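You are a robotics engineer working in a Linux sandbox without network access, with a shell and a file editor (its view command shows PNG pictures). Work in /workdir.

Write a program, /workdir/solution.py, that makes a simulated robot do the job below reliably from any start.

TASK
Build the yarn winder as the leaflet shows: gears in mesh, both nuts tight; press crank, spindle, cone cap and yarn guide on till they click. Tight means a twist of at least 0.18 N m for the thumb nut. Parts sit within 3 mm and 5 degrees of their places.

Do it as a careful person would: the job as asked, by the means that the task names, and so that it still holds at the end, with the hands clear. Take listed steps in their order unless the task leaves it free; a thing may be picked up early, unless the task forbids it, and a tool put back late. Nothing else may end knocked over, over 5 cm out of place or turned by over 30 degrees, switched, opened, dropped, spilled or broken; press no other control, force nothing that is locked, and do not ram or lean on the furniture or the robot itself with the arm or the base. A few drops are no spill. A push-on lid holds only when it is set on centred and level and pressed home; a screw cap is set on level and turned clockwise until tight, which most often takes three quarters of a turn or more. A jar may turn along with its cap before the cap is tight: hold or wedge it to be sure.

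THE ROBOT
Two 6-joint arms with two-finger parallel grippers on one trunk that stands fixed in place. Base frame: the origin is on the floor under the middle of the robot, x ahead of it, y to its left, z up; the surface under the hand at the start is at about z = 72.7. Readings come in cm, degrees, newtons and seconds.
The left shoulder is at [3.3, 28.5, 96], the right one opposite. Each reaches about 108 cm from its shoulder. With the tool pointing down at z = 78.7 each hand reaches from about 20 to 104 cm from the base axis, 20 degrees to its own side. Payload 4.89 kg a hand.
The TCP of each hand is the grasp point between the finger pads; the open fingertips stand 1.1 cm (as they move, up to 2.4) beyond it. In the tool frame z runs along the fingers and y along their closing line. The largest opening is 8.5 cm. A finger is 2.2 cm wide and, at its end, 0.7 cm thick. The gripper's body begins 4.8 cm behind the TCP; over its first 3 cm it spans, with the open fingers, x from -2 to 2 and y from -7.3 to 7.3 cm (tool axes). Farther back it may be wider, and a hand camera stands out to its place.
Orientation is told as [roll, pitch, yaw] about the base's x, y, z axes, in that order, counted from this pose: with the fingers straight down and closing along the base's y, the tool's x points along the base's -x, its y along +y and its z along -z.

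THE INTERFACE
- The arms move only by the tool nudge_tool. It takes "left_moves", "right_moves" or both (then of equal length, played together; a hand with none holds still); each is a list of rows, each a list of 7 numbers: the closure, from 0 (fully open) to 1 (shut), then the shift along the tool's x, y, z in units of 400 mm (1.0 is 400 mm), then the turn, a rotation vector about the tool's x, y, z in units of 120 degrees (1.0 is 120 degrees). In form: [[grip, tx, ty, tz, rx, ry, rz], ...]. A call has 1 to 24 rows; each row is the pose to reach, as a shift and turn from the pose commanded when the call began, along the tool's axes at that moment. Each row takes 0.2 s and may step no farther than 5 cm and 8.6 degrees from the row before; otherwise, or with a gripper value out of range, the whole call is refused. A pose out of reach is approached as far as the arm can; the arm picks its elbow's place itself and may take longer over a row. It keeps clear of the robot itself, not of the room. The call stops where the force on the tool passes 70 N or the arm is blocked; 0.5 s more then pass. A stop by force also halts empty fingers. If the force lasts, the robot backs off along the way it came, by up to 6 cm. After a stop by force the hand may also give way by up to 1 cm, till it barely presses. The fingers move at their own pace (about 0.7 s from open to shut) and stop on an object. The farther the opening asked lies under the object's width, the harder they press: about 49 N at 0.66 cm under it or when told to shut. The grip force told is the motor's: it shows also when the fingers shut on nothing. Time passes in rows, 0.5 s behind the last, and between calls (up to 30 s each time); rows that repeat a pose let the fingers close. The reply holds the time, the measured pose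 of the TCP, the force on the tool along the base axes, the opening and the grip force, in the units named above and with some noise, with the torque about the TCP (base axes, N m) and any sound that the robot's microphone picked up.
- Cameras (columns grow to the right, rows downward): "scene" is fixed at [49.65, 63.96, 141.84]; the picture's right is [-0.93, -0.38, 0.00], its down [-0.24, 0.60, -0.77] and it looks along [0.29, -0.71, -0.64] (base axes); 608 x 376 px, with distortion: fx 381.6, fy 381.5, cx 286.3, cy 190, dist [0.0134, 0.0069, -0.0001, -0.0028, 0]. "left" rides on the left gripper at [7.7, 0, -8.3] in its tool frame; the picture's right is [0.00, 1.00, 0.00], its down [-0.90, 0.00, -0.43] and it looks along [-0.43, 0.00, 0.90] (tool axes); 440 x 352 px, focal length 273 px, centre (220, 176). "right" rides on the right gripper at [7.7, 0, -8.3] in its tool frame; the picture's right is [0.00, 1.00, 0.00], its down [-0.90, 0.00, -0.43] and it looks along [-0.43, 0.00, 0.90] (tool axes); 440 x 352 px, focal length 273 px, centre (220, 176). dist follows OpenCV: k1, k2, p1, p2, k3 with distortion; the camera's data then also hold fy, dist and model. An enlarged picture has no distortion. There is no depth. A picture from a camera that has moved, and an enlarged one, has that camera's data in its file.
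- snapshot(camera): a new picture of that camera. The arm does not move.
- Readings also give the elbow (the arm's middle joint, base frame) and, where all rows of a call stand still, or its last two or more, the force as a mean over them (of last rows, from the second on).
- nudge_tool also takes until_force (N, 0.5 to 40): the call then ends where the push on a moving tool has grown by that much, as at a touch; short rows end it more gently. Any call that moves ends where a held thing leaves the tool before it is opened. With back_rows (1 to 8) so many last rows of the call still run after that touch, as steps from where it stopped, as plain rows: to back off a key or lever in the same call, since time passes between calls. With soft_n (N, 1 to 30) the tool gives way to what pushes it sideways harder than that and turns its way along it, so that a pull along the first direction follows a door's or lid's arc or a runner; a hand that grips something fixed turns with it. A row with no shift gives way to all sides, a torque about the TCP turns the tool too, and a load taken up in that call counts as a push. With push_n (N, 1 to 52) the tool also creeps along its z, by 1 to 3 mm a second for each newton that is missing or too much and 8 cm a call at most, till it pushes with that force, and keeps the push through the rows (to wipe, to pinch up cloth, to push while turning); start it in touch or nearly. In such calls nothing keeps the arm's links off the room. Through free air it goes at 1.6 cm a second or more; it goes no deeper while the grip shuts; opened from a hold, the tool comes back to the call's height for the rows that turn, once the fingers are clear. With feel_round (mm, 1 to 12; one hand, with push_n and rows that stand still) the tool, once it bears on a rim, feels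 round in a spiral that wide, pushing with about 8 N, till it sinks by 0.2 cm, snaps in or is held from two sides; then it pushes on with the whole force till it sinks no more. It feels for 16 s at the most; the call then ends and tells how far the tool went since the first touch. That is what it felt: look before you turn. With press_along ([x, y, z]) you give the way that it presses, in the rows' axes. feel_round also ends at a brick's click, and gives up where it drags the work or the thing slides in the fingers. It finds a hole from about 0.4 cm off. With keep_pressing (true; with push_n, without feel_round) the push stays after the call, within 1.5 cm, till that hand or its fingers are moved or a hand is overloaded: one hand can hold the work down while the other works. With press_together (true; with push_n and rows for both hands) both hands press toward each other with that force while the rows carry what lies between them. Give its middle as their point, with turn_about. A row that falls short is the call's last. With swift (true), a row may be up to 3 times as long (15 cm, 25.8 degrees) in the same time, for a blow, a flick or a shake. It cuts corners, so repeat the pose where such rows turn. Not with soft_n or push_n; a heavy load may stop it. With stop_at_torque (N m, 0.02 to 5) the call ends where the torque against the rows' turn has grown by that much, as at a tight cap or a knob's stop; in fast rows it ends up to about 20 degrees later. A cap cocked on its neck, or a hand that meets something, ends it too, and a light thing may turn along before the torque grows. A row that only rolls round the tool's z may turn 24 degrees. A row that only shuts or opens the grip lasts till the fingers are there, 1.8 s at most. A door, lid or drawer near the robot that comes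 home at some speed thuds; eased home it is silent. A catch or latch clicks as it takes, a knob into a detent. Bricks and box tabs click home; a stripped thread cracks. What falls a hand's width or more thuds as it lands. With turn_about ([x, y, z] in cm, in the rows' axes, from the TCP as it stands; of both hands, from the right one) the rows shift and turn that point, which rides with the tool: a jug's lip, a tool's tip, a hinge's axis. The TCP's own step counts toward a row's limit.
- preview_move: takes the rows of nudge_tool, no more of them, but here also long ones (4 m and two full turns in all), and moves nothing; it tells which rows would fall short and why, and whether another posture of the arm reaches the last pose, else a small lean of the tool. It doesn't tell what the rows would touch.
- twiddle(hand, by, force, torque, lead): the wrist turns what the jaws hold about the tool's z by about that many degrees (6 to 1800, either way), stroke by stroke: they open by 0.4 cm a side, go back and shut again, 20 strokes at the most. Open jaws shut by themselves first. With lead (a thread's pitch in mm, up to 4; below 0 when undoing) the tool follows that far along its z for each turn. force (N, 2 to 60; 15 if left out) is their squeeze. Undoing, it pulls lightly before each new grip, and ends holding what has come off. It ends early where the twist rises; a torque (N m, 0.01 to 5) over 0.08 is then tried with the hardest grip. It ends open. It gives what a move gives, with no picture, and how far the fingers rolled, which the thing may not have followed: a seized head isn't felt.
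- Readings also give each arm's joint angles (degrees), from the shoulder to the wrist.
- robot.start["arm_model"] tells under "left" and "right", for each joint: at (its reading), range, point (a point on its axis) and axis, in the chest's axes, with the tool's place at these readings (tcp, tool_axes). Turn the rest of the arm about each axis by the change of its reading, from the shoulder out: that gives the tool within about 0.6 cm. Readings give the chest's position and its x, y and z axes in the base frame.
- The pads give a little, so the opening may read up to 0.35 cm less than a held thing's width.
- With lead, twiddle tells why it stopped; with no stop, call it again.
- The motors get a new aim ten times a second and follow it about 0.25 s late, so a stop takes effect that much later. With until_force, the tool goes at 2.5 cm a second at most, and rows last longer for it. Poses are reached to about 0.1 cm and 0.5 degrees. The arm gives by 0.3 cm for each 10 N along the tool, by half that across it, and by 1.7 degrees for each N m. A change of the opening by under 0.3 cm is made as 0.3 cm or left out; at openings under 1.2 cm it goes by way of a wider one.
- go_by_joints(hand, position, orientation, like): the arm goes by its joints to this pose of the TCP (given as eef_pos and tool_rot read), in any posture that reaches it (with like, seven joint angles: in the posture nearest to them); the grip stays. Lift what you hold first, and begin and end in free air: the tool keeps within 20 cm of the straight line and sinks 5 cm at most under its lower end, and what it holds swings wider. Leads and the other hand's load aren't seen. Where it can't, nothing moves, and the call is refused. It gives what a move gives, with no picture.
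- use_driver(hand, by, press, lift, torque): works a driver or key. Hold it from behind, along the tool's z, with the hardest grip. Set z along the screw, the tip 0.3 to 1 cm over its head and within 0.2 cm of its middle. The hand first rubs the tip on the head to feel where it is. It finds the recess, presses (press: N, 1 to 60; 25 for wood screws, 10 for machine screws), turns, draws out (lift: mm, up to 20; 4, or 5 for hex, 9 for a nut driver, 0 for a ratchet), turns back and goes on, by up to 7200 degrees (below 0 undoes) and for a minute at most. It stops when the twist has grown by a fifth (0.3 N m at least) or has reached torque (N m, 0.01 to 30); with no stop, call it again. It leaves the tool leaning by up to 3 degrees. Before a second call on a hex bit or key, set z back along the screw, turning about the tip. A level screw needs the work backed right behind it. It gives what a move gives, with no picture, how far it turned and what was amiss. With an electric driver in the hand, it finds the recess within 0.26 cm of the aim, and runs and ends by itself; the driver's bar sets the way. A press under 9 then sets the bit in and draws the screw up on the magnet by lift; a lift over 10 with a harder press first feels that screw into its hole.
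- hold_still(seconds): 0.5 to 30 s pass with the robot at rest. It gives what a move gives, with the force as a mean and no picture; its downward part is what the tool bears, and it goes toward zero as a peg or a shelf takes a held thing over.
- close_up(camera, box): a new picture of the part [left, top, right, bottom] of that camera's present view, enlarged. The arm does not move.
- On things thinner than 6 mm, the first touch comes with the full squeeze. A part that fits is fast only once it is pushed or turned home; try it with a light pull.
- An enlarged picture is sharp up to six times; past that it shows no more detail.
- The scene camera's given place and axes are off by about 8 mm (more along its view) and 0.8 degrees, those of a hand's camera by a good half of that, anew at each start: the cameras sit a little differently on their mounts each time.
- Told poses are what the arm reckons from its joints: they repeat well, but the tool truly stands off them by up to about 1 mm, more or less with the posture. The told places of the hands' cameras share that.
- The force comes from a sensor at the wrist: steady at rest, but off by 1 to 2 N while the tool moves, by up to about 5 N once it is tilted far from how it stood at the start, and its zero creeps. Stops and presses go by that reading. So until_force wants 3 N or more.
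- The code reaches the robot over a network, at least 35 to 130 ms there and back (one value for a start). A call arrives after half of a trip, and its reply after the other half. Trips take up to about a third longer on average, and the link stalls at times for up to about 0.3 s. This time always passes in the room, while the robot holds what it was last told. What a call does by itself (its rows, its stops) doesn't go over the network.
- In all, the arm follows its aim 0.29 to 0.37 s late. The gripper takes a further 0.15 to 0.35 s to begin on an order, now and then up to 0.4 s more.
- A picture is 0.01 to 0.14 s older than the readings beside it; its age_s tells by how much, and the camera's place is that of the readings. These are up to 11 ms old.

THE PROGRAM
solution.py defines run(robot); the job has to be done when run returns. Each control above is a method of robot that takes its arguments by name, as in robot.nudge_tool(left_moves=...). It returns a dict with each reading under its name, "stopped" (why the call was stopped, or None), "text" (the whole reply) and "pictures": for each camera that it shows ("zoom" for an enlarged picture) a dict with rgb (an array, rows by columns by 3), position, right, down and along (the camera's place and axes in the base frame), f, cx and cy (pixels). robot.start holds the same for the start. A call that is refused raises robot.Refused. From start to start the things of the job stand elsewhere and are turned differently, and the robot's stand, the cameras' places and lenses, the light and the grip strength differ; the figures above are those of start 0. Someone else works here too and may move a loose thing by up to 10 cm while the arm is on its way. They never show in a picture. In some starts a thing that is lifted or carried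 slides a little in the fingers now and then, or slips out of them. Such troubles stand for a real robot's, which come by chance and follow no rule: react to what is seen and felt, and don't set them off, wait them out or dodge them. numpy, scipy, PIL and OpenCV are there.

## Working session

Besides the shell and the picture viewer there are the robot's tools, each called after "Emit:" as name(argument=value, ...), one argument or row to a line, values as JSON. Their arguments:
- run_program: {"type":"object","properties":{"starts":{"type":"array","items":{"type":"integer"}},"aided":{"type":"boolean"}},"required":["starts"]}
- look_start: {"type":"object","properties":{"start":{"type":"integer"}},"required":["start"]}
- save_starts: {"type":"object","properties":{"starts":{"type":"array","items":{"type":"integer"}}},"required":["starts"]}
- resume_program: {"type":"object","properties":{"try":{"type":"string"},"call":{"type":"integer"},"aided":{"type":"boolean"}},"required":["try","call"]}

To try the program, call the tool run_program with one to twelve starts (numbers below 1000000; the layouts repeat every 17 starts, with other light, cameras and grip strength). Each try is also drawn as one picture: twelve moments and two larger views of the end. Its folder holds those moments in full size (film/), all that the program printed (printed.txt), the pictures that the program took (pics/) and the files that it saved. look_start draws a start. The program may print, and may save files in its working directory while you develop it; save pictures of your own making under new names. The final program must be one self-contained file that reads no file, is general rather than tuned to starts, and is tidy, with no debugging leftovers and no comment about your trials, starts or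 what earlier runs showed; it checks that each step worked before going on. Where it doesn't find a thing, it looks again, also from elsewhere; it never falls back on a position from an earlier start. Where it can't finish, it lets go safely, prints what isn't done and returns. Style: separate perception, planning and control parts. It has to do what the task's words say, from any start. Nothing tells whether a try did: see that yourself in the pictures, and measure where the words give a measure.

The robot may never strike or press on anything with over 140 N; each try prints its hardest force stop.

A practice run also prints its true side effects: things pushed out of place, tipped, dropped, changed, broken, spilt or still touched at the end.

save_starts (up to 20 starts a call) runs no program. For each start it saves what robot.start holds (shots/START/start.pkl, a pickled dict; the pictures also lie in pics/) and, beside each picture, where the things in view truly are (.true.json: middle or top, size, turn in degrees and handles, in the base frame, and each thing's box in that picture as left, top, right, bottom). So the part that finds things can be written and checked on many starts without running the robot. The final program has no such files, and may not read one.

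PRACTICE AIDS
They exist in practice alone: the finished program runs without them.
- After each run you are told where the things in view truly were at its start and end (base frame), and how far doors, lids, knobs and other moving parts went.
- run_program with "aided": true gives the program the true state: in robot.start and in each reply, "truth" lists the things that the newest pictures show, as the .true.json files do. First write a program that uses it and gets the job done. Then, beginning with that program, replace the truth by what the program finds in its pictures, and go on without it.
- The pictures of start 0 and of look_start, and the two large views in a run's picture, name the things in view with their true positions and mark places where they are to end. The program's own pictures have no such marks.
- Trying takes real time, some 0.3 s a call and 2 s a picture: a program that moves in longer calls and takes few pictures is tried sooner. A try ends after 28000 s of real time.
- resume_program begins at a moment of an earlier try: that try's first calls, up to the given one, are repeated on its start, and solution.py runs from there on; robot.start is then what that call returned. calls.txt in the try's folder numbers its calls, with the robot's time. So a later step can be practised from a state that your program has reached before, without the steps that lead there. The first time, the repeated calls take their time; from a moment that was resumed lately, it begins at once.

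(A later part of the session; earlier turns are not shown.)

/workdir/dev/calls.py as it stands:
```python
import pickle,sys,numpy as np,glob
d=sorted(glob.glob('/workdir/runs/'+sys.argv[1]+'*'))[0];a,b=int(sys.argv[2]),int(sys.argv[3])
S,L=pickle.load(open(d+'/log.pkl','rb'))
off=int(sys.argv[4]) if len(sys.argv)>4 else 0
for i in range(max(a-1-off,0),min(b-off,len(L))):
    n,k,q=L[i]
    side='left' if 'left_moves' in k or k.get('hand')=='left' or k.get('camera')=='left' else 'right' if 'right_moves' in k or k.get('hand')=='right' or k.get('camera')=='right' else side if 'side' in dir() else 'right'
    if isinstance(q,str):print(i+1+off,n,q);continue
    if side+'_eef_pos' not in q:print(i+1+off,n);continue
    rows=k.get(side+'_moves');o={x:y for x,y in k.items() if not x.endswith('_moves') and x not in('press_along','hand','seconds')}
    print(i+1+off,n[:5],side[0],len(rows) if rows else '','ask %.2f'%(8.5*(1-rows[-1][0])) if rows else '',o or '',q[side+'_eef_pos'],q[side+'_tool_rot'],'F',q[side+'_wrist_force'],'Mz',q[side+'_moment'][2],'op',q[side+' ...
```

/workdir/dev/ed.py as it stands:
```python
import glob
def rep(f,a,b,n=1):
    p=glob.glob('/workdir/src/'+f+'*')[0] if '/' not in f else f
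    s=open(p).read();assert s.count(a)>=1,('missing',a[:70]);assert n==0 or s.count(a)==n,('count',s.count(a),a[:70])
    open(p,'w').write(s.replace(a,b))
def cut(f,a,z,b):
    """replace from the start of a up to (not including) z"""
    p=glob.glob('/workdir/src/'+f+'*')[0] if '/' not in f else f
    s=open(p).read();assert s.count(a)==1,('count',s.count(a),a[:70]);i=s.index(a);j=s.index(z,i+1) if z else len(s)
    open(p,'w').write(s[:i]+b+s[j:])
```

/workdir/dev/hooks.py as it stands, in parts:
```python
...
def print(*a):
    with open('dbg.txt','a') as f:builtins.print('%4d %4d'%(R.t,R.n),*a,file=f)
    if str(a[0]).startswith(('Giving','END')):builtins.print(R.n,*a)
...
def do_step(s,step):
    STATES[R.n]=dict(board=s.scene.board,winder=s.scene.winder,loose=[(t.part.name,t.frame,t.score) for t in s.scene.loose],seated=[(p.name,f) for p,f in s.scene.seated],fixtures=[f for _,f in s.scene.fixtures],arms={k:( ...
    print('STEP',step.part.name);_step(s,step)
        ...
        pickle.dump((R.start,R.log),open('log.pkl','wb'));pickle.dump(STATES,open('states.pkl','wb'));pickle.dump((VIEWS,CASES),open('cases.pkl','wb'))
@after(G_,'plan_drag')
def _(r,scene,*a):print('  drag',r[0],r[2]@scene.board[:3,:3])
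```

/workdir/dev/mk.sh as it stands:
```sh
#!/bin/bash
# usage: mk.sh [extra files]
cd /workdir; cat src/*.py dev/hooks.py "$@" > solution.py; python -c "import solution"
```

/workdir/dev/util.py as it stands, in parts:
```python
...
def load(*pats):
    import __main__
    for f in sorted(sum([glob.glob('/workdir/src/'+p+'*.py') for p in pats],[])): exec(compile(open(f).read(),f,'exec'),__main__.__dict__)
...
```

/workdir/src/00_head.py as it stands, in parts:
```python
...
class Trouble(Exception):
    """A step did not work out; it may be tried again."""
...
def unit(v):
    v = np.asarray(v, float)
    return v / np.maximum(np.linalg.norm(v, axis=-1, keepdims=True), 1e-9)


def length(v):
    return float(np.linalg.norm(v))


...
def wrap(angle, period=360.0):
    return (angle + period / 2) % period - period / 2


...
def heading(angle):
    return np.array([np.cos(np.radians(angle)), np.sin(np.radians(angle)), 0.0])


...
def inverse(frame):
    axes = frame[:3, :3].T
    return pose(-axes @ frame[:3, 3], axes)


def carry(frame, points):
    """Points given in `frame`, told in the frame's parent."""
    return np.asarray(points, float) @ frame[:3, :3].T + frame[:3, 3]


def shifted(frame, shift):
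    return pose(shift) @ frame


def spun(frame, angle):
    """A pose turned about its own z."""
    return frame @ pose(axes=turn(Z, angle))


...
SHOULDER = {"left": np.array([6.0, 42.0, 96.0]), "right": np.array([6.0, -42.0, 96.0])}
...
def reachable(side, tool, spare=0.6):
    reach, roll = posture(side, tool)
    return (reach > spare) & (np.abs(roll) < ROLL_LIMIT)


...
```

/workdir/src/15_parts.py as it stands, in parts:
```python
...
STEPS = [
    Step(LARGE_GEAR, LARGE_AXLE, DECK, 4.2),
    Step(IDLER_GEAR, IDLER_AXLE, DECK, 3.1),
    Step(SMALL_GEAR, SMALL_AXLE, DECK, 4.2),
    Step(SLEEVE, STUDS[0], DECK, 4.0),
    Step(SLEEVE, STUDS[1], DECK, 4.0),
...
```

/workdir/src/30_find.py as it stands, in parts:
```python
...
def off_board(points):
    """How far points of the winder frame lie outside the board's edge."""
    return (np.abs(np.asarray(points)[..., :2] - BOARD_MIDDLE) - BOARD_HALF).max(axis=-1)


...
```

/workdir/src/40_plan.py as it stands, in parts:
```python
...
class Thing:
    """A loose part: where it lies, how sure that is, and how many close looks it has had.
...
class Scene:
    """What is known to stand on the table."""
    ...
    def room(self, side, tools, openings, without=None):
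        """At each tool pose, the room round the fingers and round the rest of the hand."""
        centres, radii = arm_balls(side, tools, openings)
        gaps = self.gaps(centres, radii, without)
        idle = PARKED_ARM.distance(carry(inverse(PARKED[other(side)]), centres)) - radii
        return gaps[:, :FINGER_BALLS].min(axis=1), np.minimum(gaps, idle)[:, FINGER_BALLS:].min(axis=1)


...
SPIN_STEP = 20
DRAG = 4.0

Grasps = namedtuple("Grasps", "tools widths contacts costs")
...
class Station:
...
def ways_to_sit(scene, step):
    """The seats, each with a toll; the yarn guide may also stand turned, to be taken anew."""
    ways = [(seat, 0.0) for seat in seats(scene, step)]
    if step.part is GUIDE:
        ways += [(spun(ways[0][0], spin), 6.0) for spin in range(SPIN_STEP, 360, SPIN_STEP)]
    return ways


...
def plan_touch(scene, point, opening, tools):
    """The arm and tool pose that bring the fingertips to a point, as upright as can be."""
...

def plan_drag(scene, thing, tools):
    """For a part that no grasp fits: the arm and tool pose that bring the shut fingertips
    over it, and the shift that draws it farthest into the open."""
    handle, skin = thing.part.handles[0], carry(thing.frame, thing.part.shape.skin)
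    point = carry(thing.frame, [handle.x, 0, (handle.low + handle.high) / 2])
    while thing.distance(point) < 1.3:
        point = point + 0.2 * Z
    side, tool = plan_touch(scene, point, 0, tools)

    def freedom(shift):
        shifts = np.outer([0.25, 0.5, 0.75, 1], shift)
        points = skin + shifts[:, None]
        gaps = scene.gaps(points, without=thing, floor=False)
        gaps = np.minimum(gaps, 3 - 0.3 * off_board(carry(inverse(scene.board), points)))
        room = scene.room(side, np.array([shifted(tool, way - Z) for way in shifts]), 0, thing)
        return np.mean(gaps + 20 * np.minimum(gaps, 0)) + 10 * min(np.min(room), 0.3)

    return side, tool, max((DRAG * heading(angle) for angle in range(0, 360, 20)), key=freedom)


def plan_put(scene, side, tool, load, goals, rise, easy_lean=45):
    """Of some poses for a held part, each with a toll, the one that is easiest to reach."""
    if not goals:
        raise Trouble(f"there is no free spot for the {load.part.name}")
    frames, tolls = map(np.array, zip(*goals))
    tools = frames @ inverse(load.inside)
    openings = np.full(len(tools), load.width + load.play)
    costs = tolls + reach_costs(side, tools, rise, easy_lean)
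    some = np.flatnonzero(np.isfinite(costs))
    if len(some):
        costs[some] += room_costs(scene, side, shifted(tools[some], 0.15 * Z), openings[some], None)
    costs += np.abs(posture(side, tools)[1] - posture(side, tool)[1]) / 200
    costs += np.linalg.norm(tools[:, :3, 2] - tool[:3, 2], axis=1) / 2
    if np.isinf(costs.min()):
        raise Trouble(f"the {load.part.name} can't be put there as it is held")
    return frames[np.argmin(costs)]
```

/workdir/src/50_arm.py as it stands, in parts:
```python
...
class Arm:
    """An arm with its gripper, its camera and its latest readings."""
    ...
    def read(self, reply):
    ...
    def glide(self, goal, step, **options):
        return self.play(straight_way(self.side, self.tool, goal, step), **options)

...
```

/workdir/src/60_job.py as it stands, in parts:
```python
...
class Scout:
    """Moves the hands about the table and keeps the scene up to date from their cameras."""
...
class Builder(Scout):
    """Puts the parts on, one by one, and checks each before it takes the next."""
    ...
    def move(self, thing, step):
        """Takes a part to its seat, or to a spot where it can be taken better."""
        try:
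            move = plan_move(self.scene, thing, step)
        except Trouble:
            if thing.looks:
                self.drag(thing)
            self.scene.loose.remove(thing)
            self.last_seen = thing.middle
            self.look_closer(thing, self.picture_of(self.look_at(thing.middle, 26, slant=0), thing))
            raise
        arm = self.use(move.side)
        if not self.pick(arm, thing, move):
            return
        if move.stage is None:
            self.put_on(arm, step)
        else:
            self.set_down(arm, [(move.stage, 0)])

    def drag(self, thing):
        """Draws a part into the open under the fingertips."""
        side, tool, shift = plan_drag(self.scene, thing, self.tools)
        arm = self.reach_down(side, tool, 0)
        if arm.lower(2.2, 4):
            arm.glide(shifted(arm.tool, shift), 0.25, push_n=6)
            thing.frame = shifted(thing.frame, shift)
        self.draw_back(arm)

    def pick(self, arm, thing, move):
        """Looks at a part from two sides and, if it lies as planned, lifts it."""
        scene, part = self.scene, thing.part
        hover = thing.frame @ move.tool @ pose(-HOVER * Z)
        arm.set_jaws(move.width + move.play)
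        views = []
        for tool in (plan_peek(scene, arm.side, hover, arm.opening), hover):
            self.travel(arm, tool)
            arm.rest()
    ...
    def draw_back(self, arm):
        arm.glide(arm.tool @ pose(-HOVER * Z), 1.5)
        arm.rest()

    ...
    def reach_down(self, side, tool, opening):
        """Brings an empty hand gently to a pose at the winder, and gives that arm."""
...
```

View /tmp/m.png

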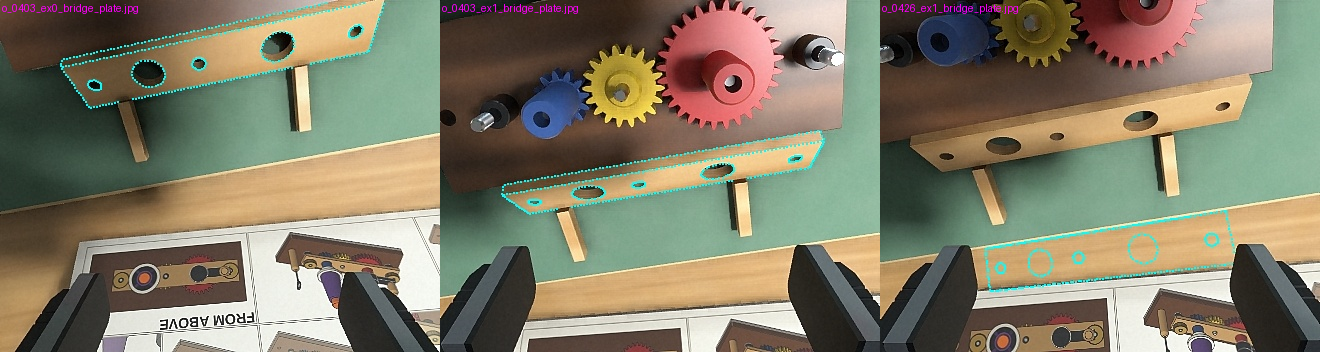

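```bash
cd /workdir && cat > /tmp/e.py <<'EOF'
exec(open('dev/ed.py').read())
cut('40','    def freedom(shift):','\n\ndef plan_put','''    def worth(shift):
        shifts = np.outer(np.linspace(0, 1, 2 + int(length(shift))), shift)
        way = np.array([shifted(tool, step - Z) for step in shifts])
        gaps = scene.gaps(skin + shifts[:, None], without=thing, floor=False).min(axis=1)
        jam = min(0, gaps.min() - min(gaps[0], 0) + 0.1, np.min(scene.room(side, way, 0, thing)))
        overhang = max(0, off_board(carry(inverse(scene.board), skin + shift)).max())
        return (min(gaps[-1], 2.5) + 10 * jam - 0.3 * overhang - 0.04 * length(shift)
                + 10 * reachable(side, way).all())

    return side, tool, max((distance * scene.winder[:3, :3] @ heading(angle)
                            for distance in (3, 6, 12, 20, 27) for angle in range(0, 360, 15)), key=worth)
''')
rep('40','DRAG = 4.0\n','')
rep('40','''        ways += [(spun(ways[0][0], spin), 6.0) for spin in range(SPIN_STEP, 360, SPIN_STEP)]''','''        ways += [(spun(ways[0][0], spin), 5 + abs(wrap(spin)) / 12)
                 for spin in range(SPIN_STEP, 360, SPIN_STEP)]''')
rep('60','arm.glide(shifted(arm.tool, shift), 0.25, push_n=6)','arm.glide(shifted(arm.tool, shift), max(0.25, length(shift) / 20), push_n=6)')
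EOF
python /tmp/e.py
cat > dev/resume.py <<'EOF'
"""resume.py run call [drop-part] -> /tmp/r.py"""
import sys,pickle,base64
S=pickle.load(open('/workdir/runs/%s/states.pkl'%sys.argv[1],'rb'));st=S[max(k for k in S if k<=int(sys.argv[2]))]
open('/tmp/r.py','w').write('''
import base64
ST=pickle.loads(base64.b64decode(%r));GONE=%r;NSTEPS=%d
def build(s):
    P={t.part.name:t.part for t in STEPS};sc=s.scene=Scene(ST['board']);sc.winder=ST['winder']
    sc.loose=[Thing(P[n],f,c) for n,f,c in ST['loose'] if n!=GONE];sc.seated=[(P[n],f) for n,f in ST['seated']]
    for k,(m,b) in ST['arms'].items():s.arms[k].mount,s.arms[k].balance=m,b
    for st in STEPS[len(sc.seated):][:NSTEPS]:s.do_step(st);print('The',st.part.name,'is on')
Builder.build=build
'''%(base64.b64encode(pickle.dumps(st)),sys.argv[3] if len(sys.argv)>3 else '',int(sys.argv[4]) if len(sys.argv)>4 else 1))
EOF
python dev/resume.py 020_start54 403 "bridge plate" && dev/mk.sh /tmp/r.py
```

```text
(no output)
```

Emit:
resume_program(
  try="020_start54",
  call=403,
  aided=true,
)

```text
start 54: the program ran to its end; ended at 620 s after 0 calls; force stops 0; side effects: none; picture: runs/021_start54/film.png
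truly, at the start (base frame, cm): large gear middle [57.5, 42.5, 76.6], turned 179.0 degrees; idler gear middle [76.8, 63.1, 74.8], turned -163.0 degrees; small gear middle [88.9, 45.5, 76.6], turned -132.0 degrees; spacer sleeve middle [67.2, 52.8, 74.8], turned 47.0 degrees; spacer sleeve middle [78.0, 48.1, 74.8], turned -29.0 degrees; bridge plate middle [90.1, 25.3, 75.5], turned -80.0 degrees; yarn cone middle [70.3, -12.0, 77.3], turned 130.0 degrees; thumb nut middle [69.5, 14.3, 74.6], turned 31.0 degrees; thumb nut middle [61.1, 12.4, 74.6], turned -108.0 degrees; crank middle [69.1, 61.2, 74.9], turned -63.0 degrees; cone spindle middle [78.2, 0.8, 75.8], turned 118.0 degrees; cone cap middle [82.6, -20.7, 73.8], turned 53.0 degrees; yarn guide middle [95.7, -7.2, 81.1], turned -80.0 degrees; pate can middle [56.7, 66.4, 74.7], turned -80.0 degrees; toy fish middle [66.7, 68.3, 74.3], turned 5.0 degrees; address label middle [80.0, 75.3, 80.8], turned -80.0 degrees
truly, at the end (base frame, cm): large gear middle [77.7, 29.1, 78.9], turned 165.0 degrees; idler gear middle [78.8, 23.4, 77.1], turned 111.0 degrees; small gear middle [79.4, 19.6, 78.9], turned -140.0 degrees; spacer sleeve middle [80.2, 15.6, 77.1], turned -48.0 degrees; spacer sleeve middle [76.7, 34.5, 77.1], turned -118.0 degrees; bridge plate middle [85.6, 25.6, 75.5], turned -80.0 degrees; yarn cone middle [70.3, -12.0, 77.3], turned 130.0 degrees; thumb nut middle [69.5, 14.3, 74.6], turned 31.0 degrees; thumb nut middle [61.1, 12.4, 74.6], turned -108.0 degrees; crank middle [69.1, 61.2, 74.9], turned -63.0 degrees; cone spindle middle [77.9, 0.7, 75.8], turned 142.0 degrees; cone cap middle [82.6, -20.7, 73.8], turned 53.0 degrees; yarn guide middle [95.7, -7.2, 81.1], turned -80.0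 degrees; winder base middle [78.8, 23.2, 77.2], turned -80.0 degrees; green project board middle [77.3, 23.0, 74.3], turned -80.0 degrees; yarn winder leaflet middle [110.3, 33.2, 86.3], turned -84.0 degrees
0 END CRASH Traceback (most recent call last):
  File "solution.py", line 2392, in run
    try:_run(R)
        ~~~~^^^
  File "solution.py", line 2275, in run
    builder = Builder(robot)
  File "solution.py", line 2324, in w
    r=f(*a,**k)
  File "solution.py", line 1938, in __init__
    super().__init__(robot)
    ~~~~~~~~~~~~~~~~^^^^^^^
  File "solution.py", line 1768, in __init__
    self.first_views = [View(robot.start["pictures"][side]) for side in SHOULDER]
                             ~~~~~~~~~~~~~~~~~~~~~~~^^^^^^
KeyError: 'left'

0 END real 522 pics 0
```

```bash
cd /workdir && python - <<'EOF'
exec(open('dev/ed.py').read())
rep('dev/resume.py',"Builder.build=build\n","""Builder.build=build
def init(s,robot):s.arms={k:Arm(robot,k) for k in SHOULDER};s.scene,s.base_is_known=None,False
Scout.__init__=init
""")
EOF
python dev/resume.py 020_start54 403 "bridge plate" && dev/mk.sh /tmp/r.py
```

```text
(no output)
```

Emit:
resume_program(
  try="020_start54",
  call=403,
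  aided=true,
)

```text
start 54: the program ran to its end; ended at 1372 s after 418 calls; force stops 0; side effects: none; picture: runs/022_start54/film.png
truly, at the start (base frame, cm): large gear middle [57.5, 42.5, 76.6], turned 179.0 degrees; idler gear middle [76.8, 63.1, 74.8], turned -163.0 degrees; small gear middle [88.9, 45.5, 76.6], turned -132.0 degrees; spacer sleeve middle [67.2, 52.8, 74.8], turned 47.0 degrees; spacer sleeve middle [78.0, 48.1, 74.8], turned -29.0 degrees; bridge plate middle [90.1, 25.3, 75.5], turned -80.0 degrees; yarn cone middle [70.3, -12.0, 77.3], turned 130.0 degrees; thumb nut middle [69.5, 14.3, 74.6], turned 31.0 degrees; thumb nut middle [61.1, 12.4, 74.6], turned -108.0 degrees; crank middle [69.1, 61.2, 74.9], turned -63.0 degrees; cone spindle middle [78.2, 0.8, 75.8], turned 118.0 degrees; cone cap middle [82.6, -20.7, 73.8], turned 53.0 degrees; yarn guide middle [95.7, -7.2, 81.1], turned -80.0 degrees; pate can middle [56.7, 66.4, 74.7], turned -80.0 degrees; toy fish middle [66.7, 68.3, 74.3], turned 5.0 degrees; address label middle [80.0, 75.3, 80.8], turned -80.0 degrees
truly, at the end (base frame, cm): large gear middle [77.7, 29.1, 78.9], turned 165.0 degrees; idler gear middle [78.8, 23.4, 77.1], turned 111.0 degrees; small gear middle [79.4, 19.6, 78.9], turned -140.0 degrees; spacer sleeve middle [80.2, 15.6, 77.1], turned -48.0 degrees; spacer sleeve middle [76.7, 34.5, 77.1], turned -118.0 degrees; bridge plate middle [85.1, 35.3, 75.3], turned -76.0 degrees; yarn cone middle [70.3, -12.0, 77.3], turned 130.0 degrees; thumb nut middle [69.5, 14.3, 74.6], turned 31.0 degrees; thumb nut middle [61.1, 12.4, 74.6], turned -108.0 degrees; crank middle [69.1, 61.2, 74.9], turned -63.0 degrees; cone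 spindle middle [77.9, 0.7, 75.8], turned 142.0 degrees; cone cap middle [82.6, -20.7, 73.8], turned 53.0 degrees; yarn guide middle [95.7, -7.2, 81.1], turned -80.0 degrees; pate can middle [56.7, 66.4, 74.7], turned -80.0 degrees; catnip tin middle [55.1, 75.3, 75.0], turned -80.0 degrees; toy fish middle [66.7, 68.3, 74.3], turned 5.0 degrees
417 Giving up, as the bridge plate would not go on.
418 END real 997 pics 151
```

```bash
cd /workdir && cat runs/022_start54/dbg.txt | grep -v "surveyed\|  base\|  grip\|threaded\|  note\|  aim" | cut -c1-150 | head -30; python dev/calls.py 022_start54 1 200 | grep push_n | cut -c1-150
```

```text
   0    0 STEP bridge plate
 630   11   seat bridge plate 0.40 at [-1.84  0.01  6.71] tilt 0.1 | err [-7.13 -0.57  5.5 ] truetilt 142 dyaw 0.4
 634   14   holder bridge plate 0.10 at [-1.24 10.96  0.45] tilt 0.0 | err [ 3.75  0.83 -0.76] truetilt 142 dyaw 0.4
 691   64   examine bridge plate 0.91 at [-1.13  6.9   1.4 ] tilt 37.9 | err [0.02 0.02 0.11] truetilt 142 dyaw 0.5
 691   64 Trying again, as no grasp brings the bridge plate to its place.
 699   71   drag left [-26.07   7.02  -0.01]
 736   87   examine bridge plate 0.21 at [-19.1   19.36  -0.41] tilt 28.6 | err [ 8.48 19.79 -1.69] truetilt 143 dyaw -179.2
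 736   87 Trying again, as no grasp brings the bridge plate to its place.
 748   97   seat bridge plate 0.41 at [-1.84 -0.01  6.77] tilt 0.1 | err [-7.16 -0.67  5.56] truetilt 143 dyaw 0.5
 752  100   holder bridge plate 0.11 at [-1.37 11.13 -0.21] tilt 0.0 | err [ 3.88  0.89 -1.42] truetilt 143 dyaw 0.4
 772  110   examine bridge plate 0.90 at [-1.2   6.94  1.44] tilt 37.5 | err [0.03 0.   0.15] truetilt 143 dyaw 0.5
 772  110 Trying again, as no grasp brings the bridge plate to its place.
 780  117   drag left [-27.     0.03  -0.01]
 818  134   examine bridge plate 0.22 at [-27.05  19.05  -0.16] tilt 16.4 | err [ 6.55 22.13 -1.21] truetilt 151 dyaw -2.6
 818  134 Trying again, as no grasp brings the bridge plate to its place.
 830  144   seat bridge plate 0.40 at [-1.85 -0.    6.8 ] tilt 0.6 | err [-7.44 -6.05  5.81] truetilt 151 dyaw -5.2
 833  147   holder bridge plate 0.08 at [-0.15 11.03  0.81] tilt 0.0 | err [ 3.72 -5.72 -0.17] truetilt 151 dyaw -5.4
 858  159   examine bridge plate 0.88 at [-6.49  8.59  1.11] tilt 29.4 | err [-0.02  0.02  0.07] truetilt 151 dyaw -0.4
 858  159 Trying again, as no grasp brings the bridge plate to its place.
 866  166   drag left [-6.    0.01 -0.  ]
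 910  182   examine bridge plate 0.85 at [-6.55  8.32  1.03] tilt 26.2 | err [ 0.02 -0.08  0.11] truetilt 154 dyaw 0.0
 910  182 Trying again, as no grasp brings the bridge plate to its place.
 918  189   drag left [-20.     0.03  -0.01]
 961  205   examine bridge plate 0.20 at [-23.3   19.29  -0.02] tilt 27.1 | err [ 7.86 18.32 -0.96] truetilt 155 dyaw 170.4
 961  205 Trying again, as no grasp brings the bridge plate to its place.
 974  215   seat bridge plate 0.40 at [-1.84 -0.01  6.75] tilt 0.3 | err [-7.04 -6.27  5.87] truetilt 155 dyaw -4.4
 977  218   holder bridge plate 0.08 at [-0.41 12.48  1.52] tilt 0.0 | err [ 5.5  -5.41  0.64] truetilt 155 dyaw 0.2
1002  228   examine bridge plate 0.88 at [-6.69  8.24  1.02] tilt 25.5 | err [ 0.03 -0.05  0.09] truetilt 155 dyaw 0.1
1002  228 Trying again, as no grasp brings the bridge plate to its place.
1010  235   drag left [-20.     0.02  -0.01]
78 nudge l 21 ask 0.00 {'push_n': 6} [87.7, 52.4, 76.34] [-0.2, 0.0, -0.1] F [-2.4, -5.3, 7.0] Mz 0.03 op 0.0 30.9   
125 nudge l 21 ask 0.00 {'push_n': 6} [80.75, 52.25, 76.6] [0.2, 0.0, 0.1] F [-0.7, -0.7, -1.2] Mz 0.0 op 0.0 29.9   
173 nudge l 21 ask 0.00 {'push_n': 6} [84.84, 37.01, 77.79] [-0.1, -0.2, 0.0] F [-0.1, -2.0, 3.2] Mz -0.02 op 0.0 30.3   
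196 nudge l 20 ask 0.00 {'push_n': 6} [82.01, 50.6, 76.33] [-0.4, 0.0, 0.0] F [-0.7, -6.7, 6.3] Mz 0.0 op 0.0 30.6   
```

```bash
cd /workdir && cat > /tmp/e.py <<'EOF'
exec(open('dev/ed.py').read())
cut('40','def plan_drag','def plan_put','''def plan_shove(scene, thing, tools):
    """For a part that no grasp fits: the arm and tool pose that bring the shut fingertips
    beside it, and the shift that pushes it farthest into the open."""
    def worth(option):
        side, tool, shift = option
        shifts = np.outer(np.linspace(0, 1, 2 + int(length(shift))), shift)
        way = np.array([shifted(tool, step) for step in shifts])
        gaps = scene.gaps(skin + shifts[:, None], without=thing, floor=False).min(axis=1)
        jam = min(0, gaps.min() - min(gaps[0], 0) + 0.1, np.min(scene.room(side, way, 0, thing)))
        overhang = max(0, off_board(carry(inverse(scene.board), skin + shift)).max())
        return (min(gaps[-1], 2.5) + 30 * jam - 0.3 * overhang - 0.04 * length(shift)
                + 30 * reachable(side, way).all())

    handle, skin, options = thing.part.handles[0], carry(thing.frame, thing.part.shape.skin), []
    middle = carry(thing.frame, [handle.x, 0, (handle.low + handle.high) / 2])
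    for angle in range(0, 360, 30):
        ahead = scene.winder[:3, :3] @ heading(angle)
        behind = middle - np.outer(np.arange(0, 14, 0.2), ahead)
        point = behind[np.argmax(thing.distance(behind) > 1.7)] - 0.4 * Z
        with suppress(Trouble):
            side, tool = plan_touch(scene, point, 0, tools)
            options += [(side, tool, distance * ahead) for distance in (3, 6, 12, 20, 27)]
    if not options:
        raise Trouble(f"the {thing.part.name} lies out of the fingers' reach")
    return max(options, key=worth)


''')
cut('60','    def drag(self','    def pick(','''    def shove(self, thing):
        """Pushes a part gently into the open."""
        side, tool, shift = plan_shove(self.scene, thing, self.tools)
        arm = self.reach_down(side, tool, 0)
        arm.glide(shifted(arm.tool, shift), 0.5, until_force=6)
        thing.frame = shifted(thing.frame, arm.tool[:3, 3] - tool[:3, 3])
        arm.glide(shifted(arm.tool, -0.5 * unit(shift)), 0.5)
        self.draw_back(arm)

''')
rep('60','self.drag(thing)','self.shove(thing)')
rep('dev/hooks.py',"'plan_drag'","'plan_shove'")
EOF
python /tmp/e.py; dev/mk.sh /tmp/r.py
```

```text
(no output)
```

Emit:
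resume_program(
  try="020_start54",
  call=403,
  aided=true,
)

```text
start 54: the program ran to its end; ended at 809 s after 120 calls; force stops 0; side effects: none; picture: runs/023_start54/film.png
truly, at the start (base frame, cm): large gear middle [57.5, 42.5, 76.6], turned 179.0 degrees; idler gear middle [76.8, 63.1, 74.8], turned -163.0 degrees; small gear middle [88.9, 45.5, 76.6], turned -132.0 degrees; spacer sleeve middle [67.2, 52.8, 74.8], turned 47.0 degrees; spacer sleeve middle [78.0, 48.1, 74.8], turned -29.0 degrees; bridge plate middle [90.1, 25.3, 75.5], turned -80.0 degrees; yarn cone middle [70.3, -12.0, 77.3], turned 130.0 degrees; thumb nut middle [69.5, 14.3, 74.6], turned 31.0 degrees; thumb nut middle [61.1, 12.4, 74.6], turned -108.0 degrees; crank middle [69.1, 61.2, 74.9], turned -63.0 degrees; cone spindle middle [78.2, 0.8, 75.8], turned 118.0 degrees; cone cap middle [82.6, -20.7, 73.8], turned 53.0 degrees; yarn guide middle [95.7, -7.2, 81.1], turned -80.0 degrees; pate can middle [56.7, 66.4, 74.7], turned -80.0 degrees; toy fish middle [66.7, 68.3, 74.3], turned 5.0 degrees; address label middle [80.0, 75.3, 80.8], turned -80.0 degrees
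truly, at the end (base frame, cm): large gear middle [77.7, 29.1, 78.9], turned 165.0 degrees; idler gear middle [78.8, 23.4, 77.1], turned 111.0 degrees; small gear middle [79.4, 19.6, 78.9], turned -140.0 degrees; spacer sleeve middle [80.3, 15.6, 77.1], turned -48.0 degrees; spacer sleeve middle [76.7, 34.5, 77.1], turned -118.0 degrees; bridge plate middle [78.5, 25.0, 78.4], turned -80.0 degrees; yarn cone middle [70.3, -12.0, 77.3], turned 130.0 degrees; thumb nut middle [69.5, 14.3, 74.6], turned 31.0 degrees; thumb nut middle [61.1, 12.4, 74.6], turned -108.0 degrees; crank middle [69.1, 61.2, 74.9], turned -63.0 degrees; cone spindle middle [77.9, 0.7, 75.8], turned 142.0 degrees; cone cap middle [82.6, -20.7, 73.8], turned 53.0 degrees; yarn guide middle [95.7, -7.2, 81.1], turned -80.0 degrees; pate can middle [56.7, 66.4, 74.7], turned -80.0 degrees; catnip tin middle [55.1, 75.3, 75.0], turned -80.0 degrees; toy fish middle [66.7, 68.3, 74.3], turned 5.0 degrees
120 END real 255 pics 51
```

```bash
cd /workdir && awk 'length>100 {print FILENAME":"FNR": "length}' src/*.py | wc -l; awk 'length>100 {print substr(FILENAME,5,2)":"FNR":"$0}' src/*.py; cat src/*.py > /tmp/all.py; python - <<'EOF'
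import ast,re,collections
s=open('/tmp/all.py').read();t=ast.parse(s)
words=collections.Counter(re.findall(r'[A-Za-z_]\w*',s))
for n in ast.walk(t):
    if isinstance(n,(ast.FunctionDef,ast.ClassDef)) and words[n.name]<2:print('unused def',n.name)
    if isinstance(n,ast.Name) and isinstance(n.ctx,ast.Store) and words[n.id]<2:print('unused name',n.id)
    if isinstance(n,ast.Attribute) and isinstance(n.ctx,ast.Store) and words[n.attr]<2:print('unused attr',n.attr)
    if isinstance(n,ast.FunctionDef):
        loads={m.id for m in ast.walk(n) if isinstance(m,ast.Name) and isinstance(m.ctx,ast.Load)}
        st={m.id for m in ast.walk(n) if isinstance(m,ast.Name) and isinstance(m.ctx,ast.Store)}|{a.arg for a in n.args.args}
        u=st-loads-{'_','self'}
        if u:print(n.name,u)
EOF
```

```text
41
15:47:    by_rim, by_hub = Handle(0, 0, 1.2, (2 * tip, 2 * tip)), Handle(0, 1.2, height - 0.15, (2.2, 2.2))
15:117:    return guide_post_shape().wire(hook, 0.15).wire(link, 0.15).prism((0, 0), 11.3, 13.5, (0.2, 1.2))
15:132:PLATE = Part("bridge plate", plate_shape(), [Handle(x, 0, 0.8, (4, 4)) for x in (0, -3.5, 3.5)], 360)
15:138:SPINDLE = Part("spindle", spindle_shape(), [Handle(0, 2.2, 10, (1, 1))], 0, tilted(106, 53), "click")
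20:70:            cv2.fillConvexPoly(canvas, cv2.convexHull(corners.astype(np.int32)), int(index) + 1, shift=4)
20:82:        place = offsets[2:-2] + 0.5 * (before - after) / np.minimum(before - 2 * here + after, -1e-6)
30:34:        match = over(span, np.abs(wrap(hue - middle)), 0.8 * span) * over(saturation, least, least / 2)
30:60:        pattern = np.select([from_base < 0, from_base < 3, outside < 0, outside < 3], [-4, 3, 1, -1])
30:128:        for spin in np.arange(0, 1 if level and is_round else 360, min(step, 10) if level else step):
30:228:    starts = [shifted(spun(frame, angle), lift * Z) for lift in lifts for angle in range(-spin, spin + 1, 2)]
30:229:    starts = [slide_into_place(shape, start, [view], doubt, (doubt, doubt, 0.01)) for start in starts]
40:24:    knuckle, elbow = np.array([inner + 2, tip - 4.8]), np.array([5.6 + 0.7 * wide, -6.5 - 2.1 * wide])
40:28:    balls += [(0, y, -8, 2.2) for y in (-2.4, 0, 2.4)] + [(0, 0, z, 4.4) for z in range(-29, -12, 4)]
40:114:        obstacles += [(thing.part.shape, thing.frame) for thing in self.loose if thing is not without]
40:130:        return gaps[:, :FINGER_BALLS].min(axis=1), np.minimum(gaps, idle)[:, FINGER_BALLS:].min(axis=1)
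40:147:            places = places - short * unit(outward) * np.sign(np.linalg.norm(outward, axis=1) - 55)[:, None]
40:164:            room = np.minimum(room, scene.gaps(np.array([carry(tool, skin) for tool in tools])).min(axis=1))
40:199:    return first_free(scene, side, [shifted(hover, shift) for shift in shifts if shift[2] > 0], opening)
40:298:    costs[some] = (lean[some] / easy_lean) ** 2 + 0.8 / spare + (roll / 170) ** 4 + np.abs(roll) / 600
40:316:    costs += 0.15 * (beside * np.clip(np.minimum(beside + 2, 7) + radii - own[..., 2], 0, 3)).max(axis=1)
40:332:        self.costs += reach_costs(side, tools.reshape(-1, 4, 4), rise, easy_lean).reshape(len(tools), -1)
40:375:    return spun(pose([step.x, 0, step.height]), bearing((inverse(scene.winder) @ thing.frame)[:3, 0]))
40:405:                frame[2, 3] = scene.board[2, 3] - (part.shape.corners @ axes[2]).min() + 0.3 * (up is not Z)
40:457:    ends = [Station(side, part, seat, play, board, toll + off_axis, step.travel + 2.5, easy_seat_lean(part))
40:458:            for side in SHOULDER for seat, toll in ways_to_sit(scene, step)[:1 if part.round else None]]
50:140:        return self.play([shifted(spun(self.tool, share * angle), share * shift) for share in shares],
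60:38:            return length(point - SHOULDER[side]) + 0.2 * length(point - self.arms[side].tool[:3, 3])
60:68:            pads = [[0.4, sign * (arm.opening / 2 + 0.4), fingertip(arm.opening) - 1.2] for sign in (-1, 1)]
60:69:            trials.append(fit_pads(arm.opening, arm.tool, [arm.close_up(pad, 6) for pad in carry(arm.tool, pads)]))
60:117:        rounds = [(spot, 3, SURE) for spot in spots[:4]] + [(spot, 8, LIKELY) for spot in spots[4:] + spots[:4]]
60:152:            if scene.lacking(thing.part, SURE) > 0 and all(length(old.middle - thing.middle) > 1.5 for old in taken):
60:221:                scene.note(self.check_seat(self.look_at(seat[:3, 3], 26, slant=26), step, seat, LIKELY))
60:275:        keeps_turn = part is GUIDE and seen.frame[2, 2] > 0.99 and abs(seen.frame[:, 0] @ thing.frame[:, 0]) > 0.8
60:280:        if length(change[:3]) > 1.2 or length(change[3:]) > np.radians(8) or not has_room(scene, move, grasp, seen):
60:326:        view = arm.close_up(carry(frame, load.part.middle), 1.1 * load.part.size + 1.5, self.screens())
60:354:        view = arm.close_up(goal[:3, 3], 24, [(load.part.shape, arm.tool @ load.inside)] if load else [])
60:355:        fit = fit_edges(Group(scene.built), scene.winder, [view], 0.3, (0.1, 0.1, 0.01, 0.01, 0.01, 0.3))
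60:366:            goal = self.bring_over(arm, ways_to_sit(scene, step), step.travel + 2, 1.2 * easy_seat_lean(part))
60:370:            loosely = part is GUIDE and not (self.goes_smoothly and goal[:3, 0] @ scene.winder[:3, 0] > 0.99)
60:425:            spin = self.turn_on_seat(step, bearing(seated_place(self.scene, thing, step)[:3, 0]), 45)
60:457:        arm = self.reach_down(side, tool_poses(side, place, -Z, [np.mean(arc)])[0], width + NUT_PLAY)
```

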